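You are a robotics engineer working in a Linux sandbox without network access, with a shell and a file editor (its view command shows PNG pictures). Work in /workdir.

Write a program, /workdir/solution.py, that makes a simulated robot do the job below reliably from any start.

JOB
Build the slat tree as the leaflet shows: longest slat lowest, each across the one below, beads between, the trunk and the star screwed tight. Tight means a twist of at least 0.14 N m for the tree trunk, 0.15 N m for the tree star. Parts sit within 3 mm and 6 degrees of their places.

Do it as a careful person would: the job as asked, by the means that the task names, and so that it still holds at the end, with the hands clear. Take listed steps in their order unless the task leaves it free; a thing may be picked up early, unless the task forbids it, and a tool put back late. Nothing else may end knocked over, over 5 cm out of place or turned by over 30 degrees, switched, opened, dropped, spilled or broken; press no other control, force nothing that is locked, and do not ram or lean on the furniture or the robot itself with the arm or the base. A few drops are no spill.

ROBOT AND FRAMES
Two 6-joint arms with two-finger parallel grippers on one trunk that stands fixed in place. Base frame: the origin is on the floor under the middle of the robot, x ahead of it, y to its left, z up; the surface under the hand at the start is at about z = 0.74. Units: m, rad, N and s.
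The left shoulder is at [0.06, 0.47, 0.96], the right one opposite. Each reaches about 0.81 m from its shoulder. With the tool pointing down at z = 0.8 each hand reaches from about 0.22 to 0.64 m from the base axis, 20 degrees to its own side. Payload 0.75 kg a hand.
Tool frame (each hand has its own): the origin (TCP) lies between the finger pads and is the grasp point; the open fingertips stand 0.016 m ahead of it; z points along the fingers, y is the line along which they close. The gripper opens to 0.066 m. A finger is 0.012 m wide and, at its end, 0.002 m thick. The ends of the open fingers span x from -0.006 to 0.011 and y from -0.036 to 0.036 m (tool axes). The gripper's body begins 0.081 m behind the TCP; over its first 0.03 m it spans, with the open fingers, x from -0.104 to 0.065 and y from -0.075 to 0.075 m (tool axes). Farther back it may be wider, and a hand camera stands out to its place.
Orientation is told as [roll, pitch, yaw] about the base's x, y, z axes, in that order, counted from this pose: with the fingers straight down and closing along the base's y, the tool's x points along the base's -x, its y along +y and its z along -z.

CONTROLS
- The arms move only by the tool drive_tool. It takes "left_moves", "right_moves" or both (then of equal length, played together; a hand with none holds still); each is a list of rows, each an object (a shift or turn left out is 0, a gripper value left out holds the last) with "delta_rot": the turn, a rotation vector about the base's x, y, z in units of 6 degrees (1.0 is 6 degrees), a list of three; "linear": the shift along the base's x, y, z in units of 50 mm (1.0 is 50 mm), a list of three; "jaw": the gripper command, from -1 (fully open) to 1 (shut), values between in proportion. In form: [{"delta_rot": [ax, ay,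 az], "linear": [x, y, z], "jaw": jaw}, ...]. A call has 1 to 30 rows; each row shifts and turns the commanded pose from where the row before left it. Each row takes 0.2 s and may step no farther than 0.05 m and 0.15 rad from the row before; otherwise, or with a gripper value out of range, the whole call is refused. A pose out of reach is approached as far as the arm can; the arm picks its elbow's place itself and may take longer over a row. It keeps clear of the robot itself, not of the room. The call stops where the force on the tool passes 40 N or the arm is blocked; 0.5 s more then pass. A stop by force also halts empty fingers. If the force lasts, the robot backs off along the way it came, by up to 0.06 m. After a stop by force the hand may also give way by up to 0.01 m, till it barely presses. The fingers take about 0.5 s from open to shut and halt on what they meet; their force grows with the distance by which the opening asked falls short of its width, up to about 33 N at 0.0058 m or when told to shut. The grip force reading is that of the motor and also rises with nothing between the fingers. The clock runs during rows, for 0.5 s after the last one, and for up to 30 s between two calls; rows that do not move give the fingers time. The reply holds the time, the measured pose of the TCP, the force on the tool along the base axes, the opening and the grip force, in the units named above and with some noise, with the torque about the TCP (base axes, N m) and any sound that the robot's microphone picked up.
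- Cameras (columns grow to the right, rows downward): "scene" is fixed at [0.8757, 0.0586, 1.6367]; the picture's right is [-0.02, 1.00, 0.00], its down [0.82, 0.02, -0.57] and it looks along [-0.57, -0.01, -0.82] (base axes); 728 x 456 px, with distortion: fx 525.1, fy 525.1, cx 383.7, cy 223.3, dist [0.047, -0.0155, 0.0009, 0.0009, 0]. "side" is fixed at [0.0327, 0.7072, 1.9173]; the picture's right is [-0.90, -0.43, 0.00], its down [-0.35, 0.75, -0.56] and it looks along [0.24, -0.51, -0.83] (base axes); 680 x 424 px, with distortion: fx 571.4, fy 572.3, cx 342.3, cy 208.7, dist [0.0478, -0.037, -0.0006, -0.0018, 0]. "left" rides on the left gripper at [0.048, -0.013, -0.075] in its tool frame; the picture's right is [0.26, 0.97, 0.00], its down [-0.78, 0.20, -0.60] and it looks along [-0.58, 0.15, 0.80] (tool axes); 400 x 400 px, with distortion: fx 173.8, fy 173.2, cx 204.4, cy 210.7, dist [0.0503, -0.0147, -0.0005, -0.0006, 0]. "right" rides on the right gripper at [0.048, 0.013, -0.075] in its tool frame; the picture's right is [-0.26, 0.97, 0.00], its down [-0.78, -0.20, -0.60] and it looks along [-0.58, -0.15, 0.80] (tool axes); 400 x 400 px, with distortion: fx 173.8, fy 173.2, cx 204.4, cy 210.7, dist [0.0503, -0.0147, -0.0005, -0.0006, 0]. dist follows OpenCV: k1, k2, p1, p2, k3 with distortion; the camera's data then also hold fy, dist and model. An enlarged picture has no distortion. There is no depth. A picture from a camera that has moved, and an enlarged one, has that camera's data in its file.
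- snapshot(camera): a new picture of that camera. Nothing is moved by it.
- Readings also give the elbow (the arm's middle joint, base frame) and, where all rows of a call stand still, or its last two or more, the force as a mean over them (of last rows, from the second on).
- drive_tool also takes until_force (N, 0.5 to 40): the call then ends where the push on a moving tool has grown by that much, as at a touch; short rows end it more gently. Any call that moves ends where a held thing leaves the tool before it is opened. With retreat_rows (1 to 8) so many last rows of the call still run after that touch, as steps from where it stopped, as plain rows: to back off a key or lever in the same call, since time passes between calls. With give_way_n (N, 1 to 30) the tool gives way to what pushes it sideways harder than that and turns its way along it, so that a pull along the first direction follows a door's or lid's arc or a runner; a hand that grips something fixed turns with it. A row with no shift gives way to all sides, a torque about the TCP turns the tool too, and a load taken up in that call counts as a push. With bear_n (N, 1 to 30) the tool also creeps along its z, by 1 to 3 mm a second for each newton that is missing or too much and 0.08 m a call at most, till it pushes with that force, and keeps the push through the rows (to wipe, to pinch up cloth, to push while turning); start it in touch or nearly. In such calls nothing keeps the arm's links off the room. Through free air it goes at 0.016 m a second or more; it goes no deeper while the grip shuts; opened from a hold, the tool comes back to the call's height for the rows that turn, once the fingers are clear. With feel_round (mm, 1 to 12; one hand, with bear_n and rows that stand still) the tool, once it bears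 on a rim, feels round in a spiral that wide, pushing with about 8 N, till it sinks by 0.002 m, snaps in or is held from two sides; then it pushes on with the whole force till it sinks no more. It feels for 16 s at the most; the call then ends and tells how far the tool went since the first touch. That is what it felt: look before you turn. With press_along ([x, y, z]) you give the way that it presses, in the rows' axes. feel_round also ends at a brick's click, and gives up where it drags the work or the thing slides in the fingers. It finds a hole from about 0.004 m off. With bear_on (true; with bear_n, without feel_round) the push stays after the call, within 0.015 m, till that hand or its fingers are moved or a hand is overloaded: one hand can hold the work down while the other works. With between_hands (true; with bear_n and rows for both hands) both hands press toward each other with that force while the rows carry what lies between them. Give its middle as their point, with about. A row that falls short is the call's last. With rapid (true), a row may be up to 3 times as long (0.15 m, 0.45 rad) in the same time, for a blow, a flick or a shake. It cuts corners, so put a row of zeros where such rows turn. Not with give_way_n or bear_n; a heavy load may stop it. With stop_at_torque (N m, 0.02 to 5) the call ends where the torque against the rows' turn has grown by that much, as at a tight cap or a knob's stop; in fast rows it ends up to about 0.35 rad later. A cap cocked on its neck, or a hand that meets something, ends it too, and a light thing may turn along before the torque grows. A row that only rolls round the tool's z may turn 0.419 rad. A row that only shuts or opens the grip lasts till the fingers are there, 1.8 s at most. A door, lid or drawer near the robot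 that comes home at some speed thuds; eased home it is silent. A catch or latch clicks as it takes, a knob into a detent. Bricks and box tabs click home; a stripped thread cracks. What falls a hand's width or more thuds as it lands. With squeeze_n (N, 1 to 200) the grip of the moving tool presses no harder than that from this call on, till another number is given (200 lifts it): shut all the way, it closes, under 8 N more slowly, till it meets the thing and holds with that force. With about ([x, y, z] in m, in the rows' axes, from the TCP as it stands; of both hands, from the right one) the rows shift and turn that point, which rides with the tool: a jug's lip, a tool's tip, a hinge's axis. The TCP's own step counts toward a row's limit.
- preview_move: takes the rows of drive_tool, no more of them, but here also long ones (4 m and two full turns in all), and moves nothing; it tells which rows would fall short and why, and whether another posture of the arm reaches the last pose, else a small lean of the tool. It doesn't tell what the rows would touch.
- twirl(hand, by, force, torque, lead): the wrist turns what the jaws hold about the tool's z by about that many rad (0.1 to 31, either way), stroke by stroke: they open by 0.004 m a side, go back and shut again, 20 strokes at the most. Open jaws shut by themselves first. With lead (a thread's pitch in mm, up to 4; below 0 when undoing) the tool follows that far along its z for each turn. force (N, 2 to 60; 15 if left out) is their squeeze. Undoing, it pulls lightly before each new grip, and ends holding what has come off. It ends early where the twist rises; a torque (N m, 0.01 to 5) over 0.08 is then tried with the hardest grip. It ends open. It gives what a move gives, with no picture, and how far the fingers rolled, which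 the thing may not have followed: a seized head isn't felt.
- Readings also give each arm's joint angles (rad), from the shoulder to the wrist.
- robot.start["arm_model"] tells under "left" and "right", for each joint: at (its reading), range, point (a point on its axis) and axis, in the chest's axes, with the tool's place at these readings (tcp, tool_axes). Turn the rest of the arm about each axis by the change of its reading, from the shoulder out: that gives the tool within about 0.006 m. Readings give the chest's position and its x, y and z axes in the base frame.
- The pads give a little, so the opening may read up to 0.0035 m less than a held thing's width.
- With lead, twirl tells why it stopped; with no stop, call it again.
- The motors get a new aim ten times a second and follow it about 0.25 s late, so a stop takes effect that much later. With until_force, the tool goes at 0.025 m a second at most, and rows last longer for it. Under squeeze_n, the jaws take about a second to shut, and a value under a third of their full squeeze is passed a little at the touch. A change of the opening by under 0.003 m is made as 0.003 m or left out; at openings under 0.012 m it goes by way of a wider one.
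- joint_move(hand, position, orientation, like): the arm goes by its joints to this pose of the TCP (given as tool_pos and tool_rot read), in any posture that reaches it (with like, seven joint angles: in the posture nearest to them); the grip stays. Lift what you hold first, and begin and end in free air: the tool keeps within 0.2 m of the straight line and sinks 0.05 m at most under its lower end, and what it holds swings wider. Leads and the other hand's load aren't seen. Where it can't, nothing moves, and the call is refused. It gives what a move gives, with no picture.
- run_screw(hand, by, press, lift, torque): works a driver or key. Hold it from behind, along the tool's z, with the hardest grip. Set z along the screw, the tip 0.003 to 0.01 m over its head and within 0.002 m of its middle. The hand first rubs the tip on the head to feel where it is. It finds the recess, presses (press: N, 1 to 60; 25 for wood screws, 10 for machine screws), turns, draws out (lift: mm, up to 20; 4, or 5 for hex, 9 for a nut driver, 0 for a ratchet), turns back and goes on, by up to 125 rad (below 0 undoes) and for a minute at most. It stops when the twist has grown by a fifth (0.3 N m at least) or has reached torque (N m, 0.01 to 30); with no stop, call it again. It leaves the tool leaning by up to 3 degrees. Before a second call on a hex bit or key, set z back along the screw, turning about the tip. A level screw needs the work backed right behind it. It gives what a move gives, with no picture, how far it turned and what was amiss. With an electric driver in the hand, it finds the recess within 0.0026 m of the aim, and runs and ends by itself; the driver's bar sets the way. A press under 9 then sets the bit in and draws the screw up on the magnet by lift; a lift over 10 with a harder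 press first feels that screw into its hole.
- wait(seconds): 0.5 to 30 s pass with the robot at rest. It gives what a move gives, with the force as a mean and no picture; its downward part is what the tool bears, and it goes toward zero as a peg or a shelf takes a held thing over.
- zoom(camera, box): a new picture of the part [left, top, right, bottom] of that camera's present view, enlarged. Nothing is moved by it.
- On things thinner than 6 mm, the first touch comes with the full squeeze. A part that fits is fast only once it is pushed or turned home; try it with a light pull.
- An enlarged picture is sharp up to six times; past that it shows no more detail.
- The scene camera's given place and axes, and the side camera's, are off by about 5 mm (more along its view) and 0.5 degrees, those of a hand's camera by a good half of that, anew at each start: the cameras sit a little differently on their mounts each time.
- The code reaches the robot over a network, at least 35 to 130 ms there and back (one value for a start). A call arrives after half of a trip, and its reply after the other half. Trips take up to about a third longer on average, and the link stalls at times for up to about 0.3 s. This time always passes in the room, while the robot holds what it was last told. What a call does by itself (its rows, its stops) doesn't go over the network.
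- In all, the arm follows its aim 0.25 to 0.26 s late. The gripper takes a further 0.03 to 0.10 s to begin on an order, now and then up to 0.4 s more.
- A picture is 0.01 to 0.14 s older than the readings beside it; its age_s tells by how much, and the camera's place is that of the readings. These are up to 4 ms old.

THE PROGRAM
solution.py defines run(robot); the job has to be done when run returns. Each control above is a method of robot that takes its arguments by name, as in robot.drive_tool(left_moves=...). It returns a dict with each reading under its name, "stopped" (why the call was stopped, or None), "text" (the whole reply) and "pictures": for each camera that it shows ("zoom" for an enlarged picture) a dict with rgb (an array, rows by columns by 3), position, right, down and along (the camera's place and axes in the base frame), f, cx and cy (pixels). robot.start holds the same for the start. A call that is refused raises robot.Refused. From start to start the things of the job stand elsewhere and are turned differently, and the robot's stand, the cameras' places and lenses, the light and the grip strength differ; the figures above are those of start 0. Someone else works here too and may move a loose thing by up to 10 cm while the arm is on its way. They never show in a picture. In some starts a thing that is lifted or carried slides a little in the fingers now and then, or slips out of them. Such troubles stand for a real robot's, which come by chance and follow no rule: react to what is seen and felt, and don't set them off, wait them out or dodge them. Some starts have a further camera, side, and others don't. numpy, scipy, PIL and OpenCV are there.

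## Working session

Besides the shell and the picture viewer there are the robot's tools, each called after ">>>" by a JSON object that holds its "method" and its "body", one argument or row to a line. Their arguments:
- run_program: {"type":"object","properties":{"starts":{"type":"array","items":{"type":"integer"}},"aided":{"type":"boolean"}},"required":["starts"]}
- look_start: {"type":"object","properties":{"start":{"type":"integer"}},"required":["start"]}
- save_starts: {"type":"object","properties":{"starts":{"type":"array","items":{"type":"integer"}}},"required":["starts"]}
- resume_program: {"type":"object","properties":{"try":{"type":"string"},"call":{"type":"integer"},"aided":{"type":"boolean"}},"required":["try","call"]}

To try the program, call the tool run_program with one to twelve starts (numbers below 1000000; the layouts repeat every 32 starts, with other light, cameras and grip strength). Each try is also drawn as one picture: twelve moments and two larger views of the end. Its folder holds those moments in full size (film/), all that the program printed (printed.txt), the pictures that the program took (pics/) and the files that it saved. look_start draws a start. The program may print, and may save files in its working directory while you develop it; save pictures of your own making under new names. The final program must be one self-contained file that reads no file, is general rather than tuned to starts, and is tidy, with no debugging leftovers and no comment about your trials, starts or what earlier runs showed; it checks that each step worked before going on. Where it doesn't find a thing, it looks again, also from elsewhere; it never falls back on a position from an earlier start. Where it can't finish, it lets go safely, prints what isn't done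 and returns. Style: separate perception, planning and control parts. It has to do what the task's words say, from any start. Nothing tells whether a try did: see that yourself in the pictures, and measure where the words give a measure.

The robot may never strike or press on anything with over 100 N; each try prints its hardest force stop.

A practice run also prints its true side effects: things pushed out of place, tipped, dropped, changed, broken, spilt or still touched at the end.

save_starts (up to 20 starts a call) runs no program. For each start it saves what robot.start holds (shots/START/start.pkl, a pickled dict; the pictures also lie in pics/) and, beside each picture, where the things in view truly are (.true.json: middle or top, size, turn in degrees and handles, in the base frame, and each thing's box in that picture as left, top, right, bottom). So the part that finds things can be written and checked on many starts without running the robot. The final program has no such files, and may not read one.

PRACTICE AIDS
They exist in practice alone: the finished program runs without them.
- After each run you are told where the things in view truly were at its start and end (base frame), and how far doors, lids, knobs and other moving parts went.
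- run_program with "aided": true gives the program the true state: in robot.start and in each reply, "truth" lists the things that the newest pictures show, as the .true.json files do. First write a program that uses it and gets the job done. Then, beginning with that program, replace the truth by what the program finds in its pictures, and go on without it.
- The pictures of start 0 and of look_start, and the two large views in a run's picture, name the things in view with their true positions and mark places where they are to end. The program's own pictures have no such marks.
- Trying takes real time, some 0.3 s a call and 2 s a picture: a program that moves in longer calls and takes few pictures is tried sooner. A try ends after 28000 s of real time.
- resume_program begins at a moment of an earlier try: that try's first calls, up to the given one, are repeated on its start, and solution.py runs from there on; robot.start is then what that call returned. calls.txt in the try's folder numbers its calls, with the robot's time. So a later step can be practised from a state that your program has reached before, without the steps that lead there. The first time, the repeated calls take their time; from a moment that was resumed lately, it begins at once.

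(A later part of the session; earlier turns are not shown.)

>>> {"method": "run_program", "body": {
  "starts": [25]
}}

```text
start 25: the program ran to its end; ended at 26 s after 35 calls; force stops 0; side effects: none; picture: runs/004_start25/film.png
truly, at the start (base frame, m): cast stone base middle [0.357, 0.017, 0.758], turned 178.0 degrees; tree slat middle [0.46, 0.211, 0.745], turned -95.0 degrees; barrel bead middle [0.351, -0.159, 0.747], turned 111.0 degrees; tree slat middle [0.646, 0.143, 0.745], turned -87.0 degrees; barrel bead middle [0.402, -0.108, 0.747], turned 167.0 degrees; tree slat middle [0.346, 0.182, 0.745], turned -106.0 degrees; barrel bead middle [0.365, -0.215, 0.747], turned -177.0 degrees; tree slat middle [0.582, 0.21, 0.745], turned -101.0 degrees; barrel bead middle [0.439, -0.164, 0.747], turned -153.0 degrees; tree slat middle [0.406, 0.211, 0.745], turned -89.0 degrees; barrel bead middle [0.444, -0.277, 0.747], turned -179.0 degrees; tree slat middle [0.518, 0.084, 0.745], turned -87.0 degrees; tree trunk middle [0.61, -0.041, 0.838], turned 176.0 degrees; tree star middle [0.605, -0.121, 0.781], turned -94.0 degrees
truly, at the end (base frame, m): cast stone base middle [0.357, 0.017, 0.758], turned 178.0 degrees; tree slat middle [0.46, 0.211, 0.745], turned -95.0 degrees; barrel bead middle [0.351, -0.159, 0.747], turned 111.0 degrees; tree slat middle [0.646, 0.143, 0.745], turned -87.0 degrees; barrel bead middle [0.402, -0.108, 0.747], turned 167.0 degrees; tree slat middle [0.346, 0.182, 0.745], turned -106.0 degrees; barrel bead middle [0.365, -0.215, 0.747], turned -177.0 degrees; tree slat middle [0.582, 0.21, 0.745], turned -101.0 degrees; barrel bead middle [0.439, -0.164, 0.747], turned -153.0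 degrees; tree slat middle [0.406, 0.211, 0.745], turned -89.0 degrees; barrel bead middle [0.444, -0.277, 0.747], turned -179.0 degrees; tree slat middle [0.518, 0.084, 0.745], turned -87.0 degrees; tree trunk middle [0.61, -0.041, 0.838], turned 176.0 degrees; tree star middle [0.605, -0.121, 0.781], turned -94.0 degrees; trunk holder middle [0.607, -0.081, 0.748], turned -94.0 degrees; leaflet middle [0.797, 0.112, 0.873], turned -91.0 degrees
019, -0.004] [0.724, 0.459, 0.0, 1.19, 0.0, 1.518, 0.721] [8.3, -7.2, 1.7] [0.15, 0.22, -0.01] 0.066 None []
(0, 0, 0.001) 17.5 [0.4194, 0.1522, 0.9789] [0.018, 0.019, -0.004] [0.724, 0.459, 0.0, 1.192, 0.0, 1.518, 0.721] [6.4, -5.1, 1.3] [-0.06, 0.0, 0.01] 0.066 None []
(0, 0, 0.001) 18.3 [0.4194, 0.1522, 0.9789] [0.018, 0.019, -0.004] [0.724, 0.459, 0.0, 1.192, 0.0, 1.518, 0.721] [5.7, -4.5, -0.4] [-0.03, 0.0, -0.02] 0.066 None []
(0, 0, 0.001) 19.0 [0.4193, 0.1522, 0.979] [0.018, 0.019, -0.004] [0.724, 0.459, 0.0, 1.192, 0.0, 1.518, 0.721] [4.6, -3.2, -0.9] [-0.19, -0.14, 0.02] 0.066 None []
(0, 0, 0.001) 19.7 [0.4191, 0.1527, 0.9791] [0.019, 0.023, -0.004] [0.724, 0.459, 0.0, 1.192, 0.0, 1.52, 0.721] [2.2, -1.9, -1.6] [-0.23, -0.12, -0.03] 0.066 None []
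(0, 0, 0.001) 20.5 [0.4183, 0.1532, 0.9793] [0.023, 0.024, -0.002] [0.724, 0.457, 0.0, 1.192, 0.0, 1.525, 0.721] [-0.9, 1.7, -3.8] [-0.22, -0.17, -0.02] 0.066 None []
(0, 0, 0.001) 21.2 [0.4181, 0.1529, 0.9804] [0.023, 0.024, -0.002] [0.726, 0.457, 0.0, 1.189, 0.0, 1.529, 0.723] [-2.1, 1.5, -4.3] [-0.23, -0.17, -0.02] 0.066 None []
(0, 0, -0.001) 22.0 [0.4182, 0.1528, 0.9807] [0.023, 0.024, -0.002] [0.726, 0.457, 0.0, 1.189, 0.0, 1.529, 0.723] [-1.2, 2.0, -3.6] [-0.07, -0.05, 0.01] 0.066 None []
(0, 0, -0.001) 22.7 [0.4182, 0.1527, 0.9809] [0.023, 0.024, -0.002] [0.726, 0.457, 0.0, 1.189, 0.0, 1.529, 0.723] [-0.3, -0.5, -3.0] [-0.02, 0.08, 0.02] 0.066 None []
(0, 0, -0.001) 23.4 [0.4182, 0.1524, 0.9809] [0.021, 0.023, -0.002] [0.726, 0.457, 0.0, 1.189, 0.0, 1.529, 0.723] [5.2, -4.5, 0.8] [0.12, 0.23, -0.05] 0.066 None []
(0, 0, -0.001) 24.2 [0.4185, 0.1522, 0.9809] [0.019, 0.021, -0.002] [0.726, 0.457, 0.0, 1.189, 0.0, 1.527, 0.723] [5.9, -4.6, 1.9] [0.13, 0.24, 0.0] 0.066 None []
(0, 0, -0.001) 24.9 [0.4191, 0.1516, 0.981] [0.017, 0.017, -0.002] [0.726, 0.457, 0.0, 1.189, 0.0, 1.522, 0.723] [6.5, -5.7, 2.5] [0.13, 0.2, -0.02] 0.066 None []
(0, 0, -0.001) 25.7 [0.4189, 0.1517, 0.9796] [0.017, 0.017, -0.002] [0.726, 0.457, 0.0, 1.194, 0.0, 1.517, 0.723] [7.6, -5.6, 2.9] [0.14, 0.22, 0.01] 0.066 None []
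real 10.763785600662231
{'stopped': None, 'text': 'left hand would fall short: row 1 (row 1: the arm is stretched; short by 0.395 m and 0.0 rad; no clear posture reaches the last pose from here)', 'left hand would fall short': 'row 1 (row 1: the arm is stretched; short by 0.395 m and 0.0 rad; no clear posture reaches the last pose from here)', 'pictures': {}}
taken ['stopped', 'text', 'taken', 'pictures']
```

```bash
cd /workdir; cat runs/*004*/printed.txt | cut -c1-900; ls runs/*004*/pics | wc -l
```

```text
start 0.0 [0.3601, 0.211, 1.0441] [0.011, 0.012, -0.003] [0.71, 0.136, 0.0, 1.452, 0.002, 1.569, 0.707] [0.3, 0.0, 0.4] [-0.02, 0.02, 0.03] 0.066 None ['scene', 'right', 'left', 'side']
clock: 0.8
left_tool_pos: [0.36, 0.2112, 1.0441]
left_tool_rot: [0.011, 0.012, -0.003]
left_contact_force: [-0.7, 0.9, -0.9]
left_mean force: [-0.4, 0.62, 0.09]
left_ft_torque: [-0.08, 0.04, -0.01]
left_finger_gap: 0.066
left_finger_force: 0.0
left_joint angles: [0.71, 0.136, 0.0, 1.452, 0.002, 1.569, 0.707]
left_elbow: [0.1349, 0.4048, 1.2491]
right_tool_pos: [0.2738, -0.0897, 1.0533]
right_tool_rot: [-0.011, 0.007, 0.007]
right_contact_force: [-0.1, -0.5, 0.2]
right_mean force: [-0.13, 0.37, -0.1]
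right_ft_torque: [0.07, -0.03, 0.03]
right_finger_gap: 0.066
right_finger_force: 0.1
right_joint angles: [1.058, 0.279, 0.0, 1.222, 0.002, 1.655, 1.051]
right_elbow: [0.129, -0.348, 1.2319]
left joints allow a turn about the tool's z of: [3.665, -2.269]
chest position: [-0.0, 0.0, 0.9601]
chest axes: [[1.0, 0.0, 0.0], [0.0, 1.0, 0.0], [0.0, 0.0, 1.0]]
['stopped', 'text', 'clock', 'left_tool_pos', 'left_tool_rot', 'left_contact_force', 'left_mean force', 'left_ft_torque', 'left_finger_gap', 'left_finger_force', 'left_joint angles', 'left_elbow', 'right_tool_pos', 'right_tool_rot', 'right_contact_force', 'right_mean force', 'right_ft_torque', 'right_finger_gap', 'right_finger_force', 'right_joint angles', 'right_elbow', "left joints allow a turn about the tool's z of", 'chest position', 'chest axes', 'pictures']
zero 0.8 [0.36, 0.2112, 1.0441] [0.011, 0.012, -0.003] [0.71, 0.136, 0.0, 1.452, 0.002, 1.569, 0.707] [-0.7, 0.9, -0.9] [-0.08, 0.04, -0.01] 0.066 None []
real 0.2963597774505615
zero 1.5 [0.36, 0.2112, 1.0442] [0.011, 0.012, -0.003] [0.71, 0.136, 0.0, 1.452, 0.0, 1.569, 0.707] [-0.4, 0.2, 0.3] [-0.04, 0.01, 0.0] 0.066 None []
zero 2.2 [0.36, 0.2112, 1.0442] [0.011, 0.012, -0.003] [0.712, 0.136, 0.0, 1.452, 0.0, 1.569, 0.707] [-0.7, 0.9, -0.2] [-0.02, 0.04, 0.02] 0.066 None []
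zero 3.0 [0.36, 0.2111, 1.0442] [0.011, 0.012, -0.003] [0.712, 0.136, 0.0, 1.452, 0.0, 1.569, 0.707] [-0.8, 0.2, -0.4] [-0.07, -0.01, -0.01] 0.066 None []
move 4.1 [0.4165, 0.1551, 0.9837] [0.014, 0.017, -0.002] [0.724, 0.438, 0.0, 1.21, 0.0, 1.517, 0.721] [-6.3, 6.8, -2.3] [0.08, 0.17, -0.01] 0.066 None []
wait 5.7 [0.4174, 0.1542, 0.9839] [0.014, 0.016, -0.002] [0.724, 0.442, 0.0, 1.204, 0.0, 1.517, 0.721] [-6.7, 6.4, -2.3] [0.05, 0.14, -0.02] 0.066 None []
zero 6.4 [0.4175, 0.1541, 0.9839] [0.012, 0.016, -0.002] [0.724, 0.442, 0.0, 1.204, 0.0, 1.517, 0.721] [-7.4, 6.7, -1.1] [0.05, 0.13, -0.02] 0.066 None []
(0.001, 0, 0) 7.1 [0.4188, 0.153, 0.9833] [0.012, 0.014, -0.002] [0.724, 0.447, 0.0, 1.197, 0.0, 1.517, 0.721] [-8.2, 7.4, -2.8] [-0.09, -0.01, 0.0] 0.066 None []
(0.001, 0, 0) 7.9 [0.4191, 0.1525, 0.9826] [0.012, 0.014, -0.002] [0.724, 0.45, 0.0, 1.194, 0.0, 1.517, 0.721] [-8.7, 8.1, -2.6] [-0.09, 0.01, 0.02] 0.066 None []
(0.001, 0, 0) 8.7 [0.4201, 0.1519, 0.9828] [0.01, 0.012, -0.002] [0.724, 0.452, 0.0, 1.19, 0.0, 1.517, 0.721] [-7.5, 7.2, -3.5] [-0.14, -0.1, 0.03] 0.066 None []
(0.001, 0, 0) 9.4 [0.4206, 0.1514, 0.9835] [0.01, 0.01, -0.004] [0.724, 0.454, 0.0, 1.185, 0.0, 1.518, 0.719] [-9.5, 7.5, -3.2] [-0.2, -0.16, 0.03] 0.066 None []
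(0.001, 0, 0) 10.1 [0.4223, 0.1509, 0.9838] [0.01, 0.01, -0.004] [0.723, 0.459, 0.0, 1.175, 0.0, 1.522, 0.717] [-9.9, 7.8, -3.0] [-0.18, -0.16, 0.02] 0.066 None []
(0.001, 0, 0) 10.9 [0.4225, 0.1509, 0.9839] [0.01, 0.01, -0.004] [0.723, 0.459, 0.0, 1.175, 0.0, 1.524, 0.717] [-8.5, 7.5, -3.2] [-0.18, -0.14, 0.0] 0.066 None []
(-0.001, 0, 0) 11.6 [0.4226, 0.1509, 0.984] [0.01, 0.01, -0.004] [0.723, 0.459, 0.0, 1.175, 0.0, 1.524, 0.717] [-8.6, 7.0, -2.4] [-0.19, -0.19, 0.02] 0.066 None []
(-0.001, 0, 0) 12.3 [0.4226, 0.1509, 0.984] [0.01, 0.01, -0.004] [0.721, 0.459, 0.0, 1.175, 0.0, 1.524, 0.717] [-1.2, 0.9, -0.3] [-0.12, -0.08, 0.04] 0.066 None []
(-0.001, 0, 0) 13.1 [0.4226, 0.1509, 0.984] [0.01, 0.01, -0.004] [0.721, 0.459, 0.0, 1.175, 0.0, 1.524, 0.717] [-1.1, 0.2, -0.2] [-0.09, -0.05, -0.03] 0.066 None []
(-0.001, 0, 0) 13.8 [0.4224, 0.1511, 0.9836] [0.01, 0.012, -0.004] [0.721, 0.459, 0.0, 1.175, 0.0, 1.524, 0.717] [4.8, -3.8, 3.2] [0.02, 0.11, -0.03] 0.066 None []
(-0.001, 0, 0) 14.6 [0.4216, 0.1518, 0.9821] [0.014, 0.016, -0.004] [0.721, 0.459, 0.0, 1.18, 0.0, 1.522, 0.717] [6.5, -4.9, 3.0] [0.16, 0.23, -0.01] 0.066 None []
(-0.001, 0, 0) 15.3 [0.4213, 0.152, 0.9814] [0.014, 0.016, -0.004] [0.721, 0.459, 0.0, 1.183, 0.0, 1.52, 0.717] [6.3, -6.0, 2.4] [0.14, 0.22, 0.0] 0.066 None []
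(-0.001, 0, 0) 16.0 [0.4205, 0.1516, 0.981] [0.016, 0.017, -0.004] [0.724, 0.459, 0.0, 1.185, 0.0, 1.52, 0.721] [7.3, -6.0, 2.5] [0.13, 0.24, 0.03] 0.066 None []
(-0.001, 0, 0) 16.8 [0.4195, 0.1521, 0.9793] [0.018, 0.019, -0.004] [0.724, 0.459, 0.0, 1.19, 0.0, 1.518, 0.721] [8.3, -7.2, 1.7] [0.15, 0.22, -0.01] 0.066 None []
(0, 0, 0.001) 17.5 [0.4194, 0.1522, 0.9789] [0.018, 0.019, -0.004] [0.724, 0.459, 0.0, 1.192, 0.0, 1.518, 0.721] [6.4, -5.1, 1.3] [-0.06, 0.0, 0.01] 0.066 None []
(0, 0, 0.001) 18.3 [0.4194, 0.1522, 0.9789] [0.018, 0.019, -0.004] [0.724, 0.459, 0.0, 1.192, 0.0, 1.518, 0.721] [5.7, -4.5, -0.4] [-0.03, 0.0, -0.02] 0.066 None []
(0, 0, 0.001) 19.0 [0.4193, 0.1522, 0.979] [0.018, 0.019, -0.004] [0.724, 0.459, 0.0, 1.192, 0.0, 1.518, 0.721] [4.6, -3.2, -0.9] [-0.19, -0.14, 0.02] 0.066 None []
(0, 0, 0.001) 19.7 [0.4191, 0.1527, 0.9791] [0.019, 0.023, -0.004] [0.724, 0.459, 0.0, 1.192, 0.0, 1.52, 0.721] [2.2, -1.9, -1.6] [-0.23, -0.12, -0.03] 0.066 None []
(0, 0, 0.001) 20.5 [0.4183, 0.1532, 0.9793] [0.023, 0.024, -0.002] [0.724, 0.457, 0.0, 1.192, 0.0, 1.525, 0.721] [-0.9, 1.7, -3.8] [-0.22, -0.17, -0.02] 0.066 None []
(0, 0, 0.001) 21.2 [0.4181, 0.1529, 0.9804] [0.023, 0.024, -0.002] [0.726, 0.457, 0.0, 1.189, 0.0, 1.529, 0.723] [-2.1, 1.5, -4.3] [-0.23, -0.17, -0.02] 0.066 None []
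(0, 0, -0.001) 22.0 [0.4182, 0.1528, 0.9807] [0.023, 0.024, -0.002] [0.726, 0.457, 0.0, 1.189, 0.0, 1.529, 0.723] [-1.2, 2.0, -3.6] [-0.07, -0.05, 0.01] 0.066 None []
(0, 0, -0.001) 22.7 [0.4182, 0.1527, 0.9809] [0.023, 0.024, -0.002] [0.726, 0.457, 0.0, 1.189, 0.0, 1.529, 0.723] [-0.3, -0.5, -3.0] [-0.02, 0.08, 0.02] 0.066 None []
(0, 0, -0.001) 23.4 [0.4182, 0.1524, 0.9809] [0.021, 0.023, -0.002] [0.726, 0.457, 0.0, 1.189, 0.0, 1.529, 0.723] [5.2, -4.5, 0.8] [0.12, 0.23, -0.05] 0.066 None []
(0, 0, -0.001) 24.2 [0.4185, 0.1522, 0.9809] [0.019, 0.021, -0.002] [0.726, 0.457, 0.0, 1.189, 0.0, 1.527, 0.723] [5.9, -4.6, 1.9] [0.13, 0.24, 0.0] 0.066 None []
(0, 0, -0.001) 24.9 [0.4191, 0.1516, 0.981] [0.017, 0.017, -0.002] [0.726, 0.457, 0.0, 1.189, 0.0, 1.522, 0.723] [6.5, -5.7, 2.5] [0.13, 0.2, -0.02] 0.066 None []
(0, 0, -0.001) 25.7 [0.4189, 0.1517, 0.9796] [0.017, 0.017, -0.002] [0.726, 0.457, 0.0, 1.194, 0.0, 1.517, 0.723] [7.6, -5.6, 2.9] [0.14, 0.22, 0.01] 0.066 None []
real 10.763785600662231
{'stopped': None, 'text': 'left hand would fall short: row 1 (row 1: the arm is stretched; short by 0.395 m and 0.0 rad; no clear posture reaches the last pose from here)', 'left hand would fall short': 'row 1 (row 1: the arm is stretched; short by 0.395 m and 0.0 rad; no clear posture reaches the last pose from here)', 'pictures': {}}
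taken ['stopped', 'text', 'taken', 'pictures']
10
```

```bash
cd /workdir; cat > dev/base0.py <<'E'
import numpy as np, time, pickle, cv2
from scipy.spatial.transform import Rotation as Rot
R0=np.diag([-1.,1,-1])
def rv(v): return Rot.from_rotvec(v).as_matrix()
def lg(R): return Rot.from_matrix(R).as_rotvec()
def rpy(a): return Rot.from_euler('xyz',a).as_matrix()@R0
LOG=[]
class Arm:
    def __init__(s,robot,h):
        s.robot=robot;s.h=h;s.take(robot.start);s.cp=s.p.copy();s.cR=s.R.copy()
    def take(s,r):
        h=s.h
        s.r=r;s.p=np.array(r[h+'_tool_pos']);s.R=rpy(r[h+'_tool_rot']);s.q=np.array(r[h+'_joint angles']);s.F=np.array(r[h+'_contact_force']);s.T=np.array(r[h+'_ft_torque']);s.gap=r[h+'_finger_gap']
    def rows(s,rows,**k):
        r=s.robot.drive_tool(**{s.h+'_moves':rows},**k);s.take(r)
        LOG.append(dict(kind='move',h=s.h,cp=s.cp.copy(),cR=s.cR.copy(),r={a:b for a,b in r.items() if a!='pictures'}))
        return r
    def go(s,p,R=None,step=0.03,jaw=None,rest=1,**k):
        p=np.array(p,float);R=s.cR if R is None else R
        d=p-s.cp;w=lg(R@s.cR.T)
        n=max(1,int(np.ceil(max(np.linalg.norm(d)/step,np.linalg.norm(w)/0.14))))
        rows=[dict(linear=list(map(float,d/n/0.05)),delta_rot=list(map(float,w/n/np.radians(6)))) for i in range(n)]+[dict(linear=[0,0,0]) for i in range(rest)]
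        if jaw is not None: rows[0]['jaw']=jaw
        s.cp=p;s.cR=R
        for i in range(0,len(rows),30): r=s.rows(rows[i:i+30],**k)
        return r
    def pic(s,tag,box=None,cam=None):
        cam=cam or s.h
        if box is None: r=s.robot.snapshot(camera=cam);p=r['pictures'][cam]
        else: r=s.robot.zoom(camera=cam,box=[float(b) for b in box]);p=r['pictures']['zoom']
        LOG.append(dict(kind='pic',tag=tag,h=s.h,cam=cam,pic=p,p=s.p,R=s.R,q=s.q,F=s.F,T=s.T,truth=r.get('truth')))
        return p
def save(robot):
    pickle.dump(dict(start=robot.start,log=LOG),open('log.pkl','wb'))
def Rz(a): return rv([0,0,np.radians(a)])
def Ry(a): return rv([0,np.radians(a),0])
def Rx(a): return rv([np.radians(a),0,0])
E
cat dev/base0.py - > solution.py <<'E'
def run(robot):
    L=Arm(robot,'left');R=Arm(robot,'right')
    t=time.time()
    R.go([0.33,-0.33,1.03],R0)
    L.pic('start')
    for p,a in [((0.40,0.2,0.95),0),((0.40,0.2,0.87),0),((0.40,0.2,0.87),45),((0.40,0.2,0.87),90),((0.40,0.2,0.87),-45),((0.40,0.2,0.87),-90),((0.50,0.15,0.87),0),((0.32,0.25,0.87),0),((0.35,0.05,0.87),0),((0.35,0.05,0.97),0),((0.35,0.05,0.97),90),((0.35,0.05,0.97),-90),((0.45,0.05,0.97),0),((0.40,0.2,0.95),0),((0.40,0.2,0.87),0)]:
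        L.go(p,Rz(a)@R0);L.pic('grid')
    print(time.time()-t)
    # slat close-ups
    L.go((0.46,0.211,0.80),Rz(-95)@R0);L.pic('slat');L.pic('slatz',[150,120,270,240]);
    L.pic('hand',[280,150,500,370],cam='scene')
    L.go((0.46,0.211,0.9),Rz(-95)@R0)
    L.go((0.357,0.017,0.83),R0);L.pic('base');L.pic('basez',[120,60,280,220])
    L.go((0.40,0.1,0.9),Rz(0)@R0)
    L.pic('hand',[300,50,560,250],cam='scene')
    L.go((0.40,0.1,0.9),Rz(-60)@R0)
    L.pic('hand',[300,50,560,250],cam='scene')
    L.go((0.40,0.1,0.9),Rz(60)@R0)
    L.pic('hand',[300,50,560,250],cam='scene')
    L.go((0.33,0.35,1.03),R0)
    for p,a in [((0.40,-0.15,0.95),0),((0.40,-0.15,0.87),0),((0.40,-0.15,0.87),45),((0.40,-0.15,0.87),90),((0.40,-0.15,0.87),-45),((0.35,0.0,0.87),0),((0.35,0.0,0.97),0),((0.35,0.0,0.97),45),((0.5,-0.05,0.97),0),((0.40,-0.15,0.95),0)]:
        R.go(p,Rz(a)@R0);R.pic('grid')
    R.go((0.402,-0.108,0.79),R0);R.pic('bead');R.pic('beadz',[160,130,240,210])
    R.go((0.402,-0.108,0.9),R0)
    R.go((0.45,-0.08,0.84),Ry(-30)@R0);R.pic('holder');R.pic('holderz',[100,100,300,300])
    print(time.time()-t)
    save(robot)
E
```

```text
(no output)
```

>>> {"method": "run_program", "body": {
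  "starts": [25],
  "aided": true
}}

```text
start 25: the program ran to its end; ended at 84 s after 74 calls; force stops 0; side effects: none; picture: runs/005_start25/film.png
truly, at the start (base frame, m): cast stone base middle [0.357, 0.017, 0.758], turned 178.0 degrees; tree slat middle [0.46, 0.211, 0.745], turned -95.0 degrees; barrel bead middle [0.351, -0.159, 0.747], turned 111.0 degrees; tree slat middle [0.646, 0.143, 0.745], turned -87.0 degrees; barrel bead middle [0.402, -0.108, 0.747], turned 167.0 degrees; tree slat middle [0.346, 0.182, 0.745], turned -106.0 degrees; barrel bead middle [0.365, -0.215, 0.747], turned -177.0 degrees; tree slat middle [0.582, 0.21, 0.745], turned -101.0 degrees; barrel bead middle [0.439, -0.164, 0.747], turned -153.0 degrees; tree slat middle [0.406, 0.211, 0.745], turned -89.0 degrees; barrel bead middle [0.444, -0.277, 0.747], turned -179.0 degrees; tree slat middle [0.518, 0.084, 0.745], turned -87.0 degrees; tree trunk middle [0.61, -0.041, 0.838], turned 176.0 degrees; tree star middle [0.605, -0.121, 0.781], turned -94.0 degrees
truly, at the end (base frame, m): cast stone base middle [0.357, 0.017, 0.758], turned 178.0 degrees; tree slat middle [0.46, 0.211, 0.745], turned -95.0 degrees; barrel bead middle [0.351, -0.159, 0.747], turned 111.0 degrees; tree slat middle [0.646, 0.143, 0.745], turned -87.0 degrees; barrel bead middle [0.402, -0.108, 0.747], turned 167.0 degrees; tree slat middle [0.346, 0.182, 0.745], turned -106.0 degrees; barrel bead middle [0.365, -0.215, 0.747], turned -177.0 degrees; tree slat middle [0.582, 0.21, 0.745], turned -101.0 degrees; barrel bead middle [0.439, -0.164, 0.747], turned -153.0 degrees; tree slat middle [0.406, 0.211, 0.745], turned -89.0 degrees; barrel bead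 middle [0.444, -0.277, 0.747], turned -179.0 degrees; tree slat middle [0.518, 0.084, 0.745], turned -87.0 degrees; tree trunk middle [0.61, -0.041, 0.838], turned 176.0 degrees; tree star middle [0.605, -0.121, 0.781], turned -94.0 degrees; trunk holder middle [0.607, -0.081, 0.748], turned -94.0 degrees; ring quarter middle [0.376, -0.435, 0.749], turned -92.0 degrees
20.710869312286377
45.13196086883545
```

```bash
cd /workdir; cat > dev/vw.py <<'E'
import numpy as np, cv2, pickle, glob
from PIL import Image
def load(n):
    d=glob.glob(f'/workdir/runs/{n:03d}_*')[0]
    return pickle.load(open(d+'/log.pkl','rb'))
def sheet(ims,out='/workdir/dev/a.png',cols=3,size=None,labels=None):
    ims=[np.ascontiguousarray(i) for i in ims]
    if size: ims=[cv2.resize(i,(int(i.shape[1]*size/max(i.shape[:2])),int(i.shape[0]*size/max(i.shape[:2]))),interpolation=cv2.INTER_AREA if max(i.shape[:2])>size else cv2.INTER_CUBIC) for i in ims]
    H=max(i.shape[0] for i in ims);W=max(i.shape[1] for i in ims)
    cols=min(cols,len(ims))
    rows=(len(ims)+cols-1)//cols
    S=np.zeros((rows*H,cols*W,3),np.uint8)
    for k,i in enumerate(ims):
        y,x=(k//cols)*H,(k%cols)*W
        S[y:y+i.shape[0],x:x+i.shape[1]]=i
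        if labels: cv2.putText(S,str(labels[k]),(x+3,y+14),0,0.45,(0,255,255),1)
    Image.fromarray(S).save(out)
E
cd dev; python3 -c "
from vw import *
L=[e for e in load(5)['log'] if e['kind']=='pic']
sheet([e['pic']['rgb'] for e in L if e['tag'] not in('grid','start','hand')]+[L[2]['pic']['rgb']],cols=3)
sheet([np.clip((e['pic']['rgb']/255.)**0.5*255,0,255).astype(np.uint8) for e in L if e['tag']=='hand'],'b.png',cols=2)
"
```

```text
(no output)
```

View /workdir/dev/a.png

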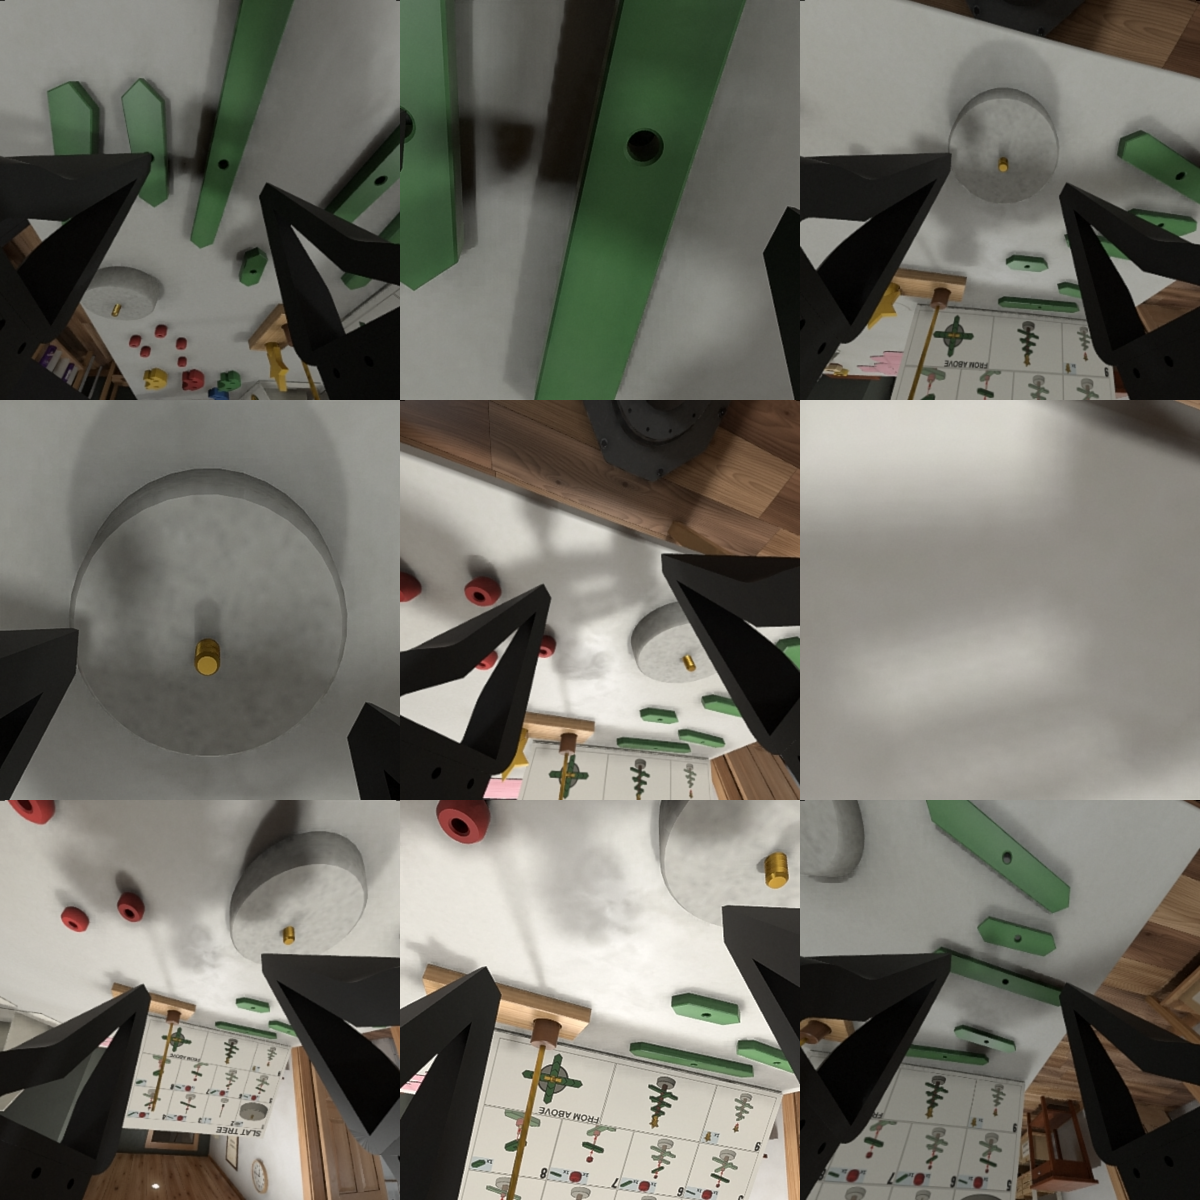

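View /workdir/dev/b.png

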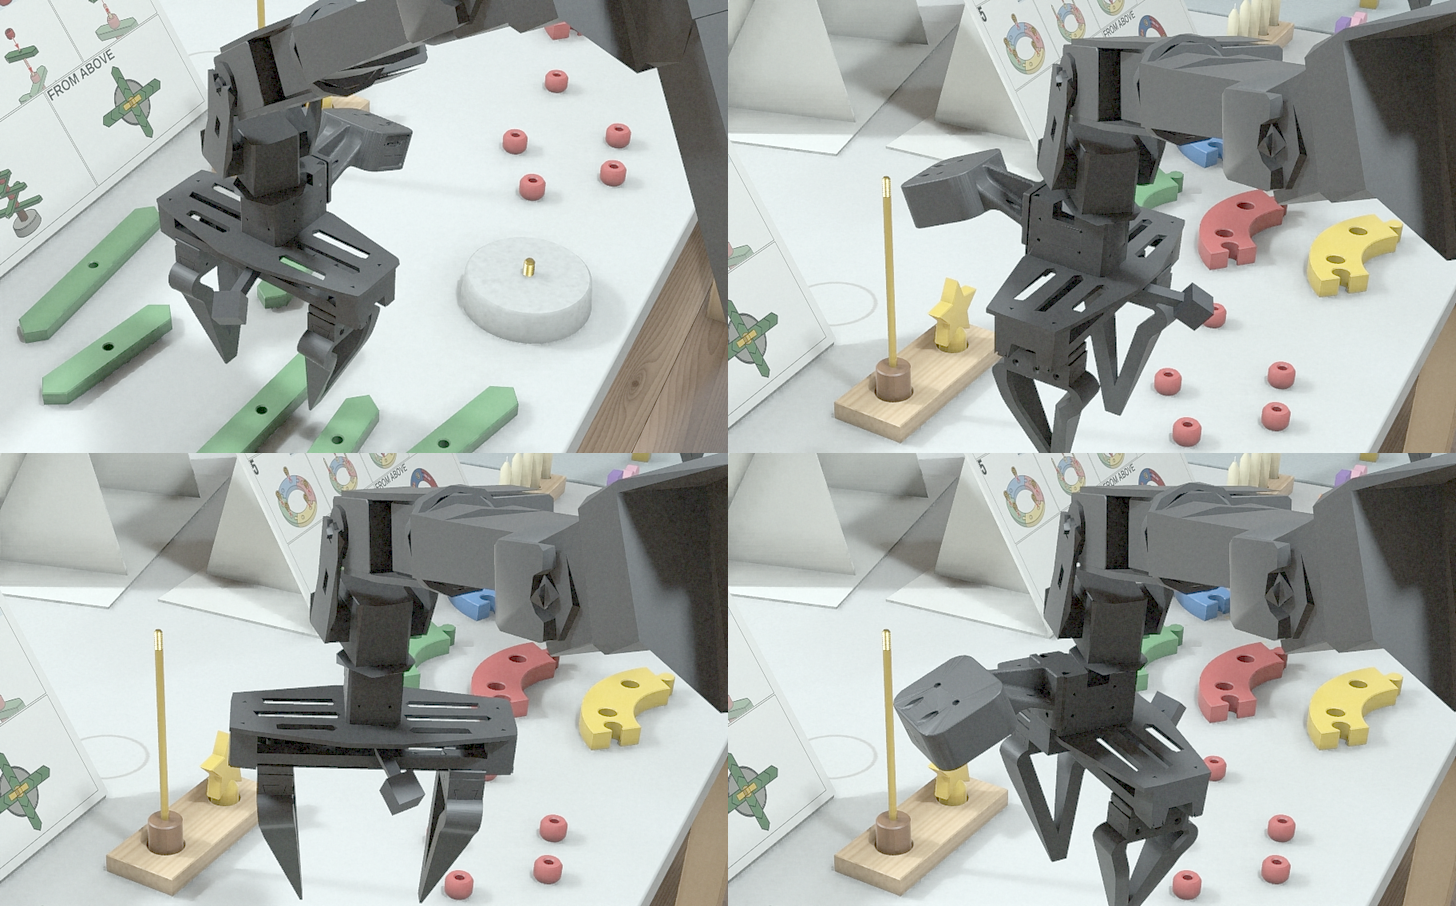

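```bash
cd /workdir/dev; python3 -c "
from vw import *
from base0 import *
np.set_printoptions(precision=4,suppress=True,linewidth=200)
L=load(5)['log']
for e in L:
    if e['kind']=='move':
        h=e['h'];r=e['r'];print(h[0],e['cp'],np.round((np.array(r[h+'_tool_pos'])-e['cp'])*1000,1),np.degrees(lg(rpy(r[h+'_tool_rot'])@e['cR'].T)).round(1),r[h+'_joint angles'],r['stopped'])
P=[e for e in L if e['kind']=='pic']
print(P[-3]['truth'][:3])
"
```

```text
r [ 0.33 -0.33  1.03] [2.  0.3 0.9] [ 0.2  0.8 -0. ] [0.471, -0.162, 0.0, 1.85, 0.009, 1.464, 0.469] None
l [0.4  0.2  0.95] [-0.3  0.3  4.1] [-0.4 -0.5  0.2] [0.67, 0.284, 0.0, 1.546, 0.0, 1.299, 0.674] None
l [0.4  0.2  0.87] [ 0.4 -0.1  5. ] [-0.5 -0.6  0.2] [0.67, 0.382, 0.0, 1.679, 0.002, 1.068, 0.672] None
l [0.4  0.2  0.87] [-1.8  3.1  1.5] [ 0.5 -0.2 -0. ] [0.672, 0.386, 0.0, 1.686, -0.01, 1.072, 1.463] None
l [0.4  0.2  0.87] [-2.8  3.6 -0.1] [1.3 0.3 0. ] [0.675, 0.394, 0.0, 1.679, -0.016, 1.086, 2.251] None
l [0.4  0.2  0.87] [-3.   1.5 -1.3] [-0.4  0.9 -0.2] [0.667, 0.394, 0.0, 1.684, 0.017, 1.072, -0.133] None
l [0.4  0.2  0.87] [-3.4  2.4  0.2] [-0.2  1.5  0.3] [0.663, 0.394, 0.0, 1.677, 0.021, 1.089, -0.915] None
l [0.5  0.15 0.87] [-4.9  0.7 -1.9] [-0.2  0.3 -0.2] [0.63, 0.752, 0.0, 1.056, 0.007, 1.337, 0.627] None
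l [0.32 0.25 0.87] [0.3 0.9 0.2] [0.1 0.6 0.3] [0.696, 0.141, 0.0, 2.068, 0.007, 0.941, 0.696] None
l [0.35 0.05 0.87] [-3.3  3.8 -0.7] [-0.  -0.2 -0.2] [0.969, 0.618, 0.0, 1.297, -0.002, 1.225, 0.965] None
l [0.35 0.05 0.97] [ -0.7   1.2 -15.3] [ 1.4  0.7 -0.1] [0.967, 0.585, 0.0, 1.065, -0.002, 1.52, 0.965] None
l [0.35 0.05 0.97] [-0.2  1.9 -4.8] [ 1.8  0.3 -0.1] [0.97, 0.583, 0.0, 1.03, -0.014, 1.557, 2.539] None
l [0.35 0.05 0.97] [-1.7  0.9 -7.6] [0.8 1.7 0.1] [0.962, 0.581, 0.0, 1.042, 0.016, 1.546, -0.609] None
l [0.45 0.05 0.97] [-6.7  0.3 -4.8] [ 0.  0. -4.] [0.831, 0.958, 0.0, 0.337, 0.0, 1.847, 0.759] None
l [0.4  0.2  0.95] [-6.1  0.7 -7.5] [ 0.4  0.6 -3.9] [0.679, 0.297, 0.0, 1.571, 0.002, 1.288, 0.609] None
l [0.4  0.2  0.87] [-7.2  1.3  3.6] [-0.4 -0.5 -4. ] [0.679, 0.367, 0.0, 1.71, 0.002, 1.052, 0.607] None
l [0.46  0.211 0.8  ] [-11.1   2.7   0. ] [-0.1  1.9 -3.6] [0.576, 0.625, 0.0, 1.545, 0.021, 1.002, -1.159] None
l [0.46  0.211 0.9  ] [-10.7   2.5 -13.6] [ 0.6  3.2 -3.9] [0.574, 0.504, 0.0, 1.436, 0.019, 1.255, -1.159] None
l [0.357 0.017 0.83 ] [-8.4  5.8 -1.2] [ 0.1 -0.1 -4. ] [0.998, 0.77, 0.0, 1.161, -0.002, 1.211, 0.929] None
l [0.4 0.1 0.9] [ -4.    2.2 -10.4] [ 0.6  0.3 -3.8] [0.833, 0.579, 0.0, 1.293, -0.003, 1.281, 0.766] None
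l [0.4 0.1 0.9] [-9.2  3.2 -9. ] [ 0.4  1.8 -3.5] [0.831, 0.574, 0.0, 1.299, 0.017, 1.299, -0.284] None
l [0.4 0.1 0.9] [-7.4  4.1 -7.9] [ 1.6  0.2 -3.9] [0.84, 0.571, 0.0, 1.299, -0.016, 1.295, 1.822] None
l [0.33 0.35 1.03] [-4.  -0.1  1.9] [-0.3 -0.1 -3.5] [0.421, -0.218, 0.0, 1.902, 0.005, 1.454, 0.358] None
r [ 0.4  -0.15  0.95] [-2.7 -3.5  1.5] [0.2 0.4 0.2] [0.75, 0.393, 0.0, 1.389, 0.009, 1.361, 0.744] None
r [ 0.4  -0.15  0.87] [-0.7 -2.3  5.3] [0.5 0.1 0.1] [0.75, 0.478, 0.0, 1.518, 0.009, 1.141, 0.744] None
r [ 0.4  -0.15  0.87] [-2.8 -2.5  2.4] [ 0.5  0.9 -0. ] [0.749, 0.483, 0.0, 1.522, 0.019, 1.143, -0.047] None
r [ 0.4  -0.15  0.87] [-3.4 -3.1  1.8] [-0.1  1.7  0.2] [0.747, 0.492, 0.0, 1.508, 0.019, 1.166, -0.836] None
r [ 0.4  -0.15  0.87] [-3.  -3.7 -2.9] [-0.7  0.3  0.3] [0.756, 0.492, 0.0, 1.525, -0.005, 1.136, 1.538] None
r [0.35 0.   0.87] [-2.7 -3.6 -0.9] [0.1 0.  0. ] [1.018, 0.782, 0.0, 0.997, 0.002, 1.361, 1.018] None
r [0.35 0.   0.97] [ -1.8  -0.8 -10.6] [-0.7  0.5  0.1] [1.019, 0.791, 0.0, 0.677, 0.002, 1.688, 1.018] None
r [0.35 0.   0.97] [-1.9 -0.3 -2.4] [-0.1  0.9 -0.1] [1.016, 0.792, 0.0, 0.648, 0.014, 1.71, 0.232] None
r [ 0.5  -0.05  0.97] [-90.5  27.9  -2.9] [ 0.5  0.4 27.6] [0.904, 0.963, 0.0, 0.323, 0.012, 1.857, 0.426] None
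r [ 0.4  -0.15  0.95] [-93.5  28.2  -4.7] [-0.1  1.1 27.6] [0.949, 0.288, 0.0, 1.573, 0.01, 1.297, 0.464] None
r [ 0.402 -0.108  0.79 ] [-96.6  21.6   1.2] [ 0.2  0.5 27.5] [0.998, 0.6, 0.0, 1.627, 0.01, 0.918, 0.511] None
r [ 0.402 -0.108  0.9  ] [-95.8  25.  -11.7] [-0.6  1.3 27.5] [1.0, 0.457, 0.0, 1.506, 0.01, 1.201, 0.515] None
r [ 0.45 -0.08  0.84] [-92.8  27.3   3. ] [-13.6   0.2  24.4] [1.126, 0.562, 0.0, 1.592, -0.632, 0.846, 1.028] None
[{'name': 'cast stone base', 'centre': [0.357, 0.017, 0.758], 'size': [0.094, 0.094, 0.037], 'yaw': 178.0, 'tilt': 0, 'foot_top_z': [0.74, 0.777]}, {'name': 'tree slat', 'centre': [0.46, 0.211, 0.745], 'size': [0.19, 0.024, 0.011], 'yaw': -95.0, 'tilt': 0, 'foot_top_z': [0.74, 0.751]}, {'name': 'barrel bead', 'centre': [0.351, -0.159, 0.747], 'size': [0.021, 0.021, 0.015], 'yaw': 111.0, 'tilt': 0, 'foot_top_z': [0.74, 0.755]}]
```

```bash
cd /workdir/dev; cat > cam0.py <<'E'
import numpy as np, cv2
def project(p,X):
    X=np.asarray(X,float)
    R=np.array([p['right'],p['down'],p['along']]);c=(X-np.array(p['position']))@R.T
    x=c[...,0]/c[...,2];y=c[...,1]/c[...,2]
    if p.get('dist') is not None:
        k1,k2,p1,p2,k3=p['dist'];r2=x*x+y*y;g=1+k1*r2+k2*r2*r2+k3*r2**3
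        x,y=x*g+2*p1*x*y+p2*(r2+2*x*x),y*g+p1*(r2+2*y*y)+2*p2*x*y
    return np.stack([p['f']*x+p['cx'],p.get('fy',p['f'])*y+p['cy']],-1)
E
cat > ortho.py <<'E'
from vw import *
from cam0 import *
import json
ims=[]
for s in range(32):
    d=pickle.load(open(f'../shots/{s}/start.pkl','rb'))
    xs=np.arange(0.9,0.15,-0.003);ys=np.arange(0.5,-0.5,-0.003)
    X,Y=np.meshgrid(xs,ys,indexing='ij');P=np.stack([X,Y,X*0+0.74],-1)
    o=[]
    for c in('scene','side'):
        p=d['pictures'][c];uv=project(p,P).astype(np.float32)
        o.append(cv2.remap(p['rgb'],uv[...,0],uv[...,1],cv2.INTER_LINEAR))
    im=np.where(((o[0].max(-1)>90)|(o[1].max(-1)<90))[...,None],o[0],o[1]).copy()
    for sy in(0.47,-0.47):
        for r,col in((0.545,(0,0,255)),(0.66,(255,0,255))):
            cv2.circle(im,(int((0.5-sy)/0.003),int((0.9-0.06)/0.003)),int(r/0.003),col,1)
    ims.append(im)
sheet(ims[:16],'a.png',cols=4,labels=range(16));sheet(ims[16:],'b.png',cols=4,labels=range(16,32))
names={}
for s in range(32):
    for c in('scene','side','left','right'):
        for t in json.load(open(f'../shots/{s}/pics/000_{c}.true.json'))['things']:
            names.setdefault(t['name'],{}).setdefault(s,{})[tuple(t['centre'])]=t
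for n,v in names.items():
    A=np.array([list(k)+[t['yaw']] for s in v.values() for k,t in s.items()])
    dl=np.hypot(A[:,0]-.06,A[:,1]-.47);dr=np.hypot(A[:,0]-.06,A[:,1]+.47)
    print(n,len(A),A.min(0),A.max(0),'dl %.2f %.2f dr %.2f %.2f'%(dl.min(),dl.max(),dr.min(),dr.max()),list(list(v.values())[0].values())[0]['size'])
E
python3 ortho.py
```

```text
cast stone base 32 [ 3.08e-01 -1.07e-01  7.58e-01 -1.79e+02] [5.90e-01 1.16e-01 7.58e-01 1.78e+02] dl 0.49 0.67 dr 0.48 0.79 [0.094, 0.094, 0.037]
tree slat 192 [ 1.90e-01  4.60e-02  7.45e-01 -1.20e+02] [  0.696   0.363   0.745 112.   ] dl 0.24 0.68 dr 0.56 0.96 [0.19, 0.024, 0.011]
barrel bead 160 [   0.217   -0.377    0.747 -180.   ] [6.13e-01 4.90e-02 7.47e-01 1.80e+02] dl 0.48 0.89 dr 0.26 0.72 [0.021, 0.021, 0.015]
tree trunk 32 [   0.442   -0.267    0.838 -178.   ] [ 6.42e-01 -3.40e-02  8.38e-01  1.79e+02] dl 0.67 0.85 dr 0.46 0.70 [0.026, 0.026, 0.186]
tree star 32 [   0.446   -0.347    0.781 -119.   ] [  0.641  -0.109   0.781 -56.   ] dl 0.74 0.92 dr 0.42 0.65 [0.053, 0.022, 0.067]
trunk holder 31 [   0.444   -0.307    0.748 -119.   ] [  0.642  -0.071   0.748 -56.   ] dl 0.70 0.88 dr 0.43 0.66 [0.15, 0.06, 0.016]
ring quarter 26 [  0.276  -0.485   0.749 -92.   ] [  0.431  -0.285   0.749 -88.   ] dl 0.82 1.01 dr 0.22 0.38 [0.148, 0.062, 0.018]
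leaflet 3 [ 6.75e-01 -4.60e-02  8.73e-01 -9.60e+01] [ 7.03e-01  1.20e-02  8.73e-01 -9.00e+01] dl 0.78 0.82 dr 0.77 0.80 [0.42, 0.193, 0.265]
```

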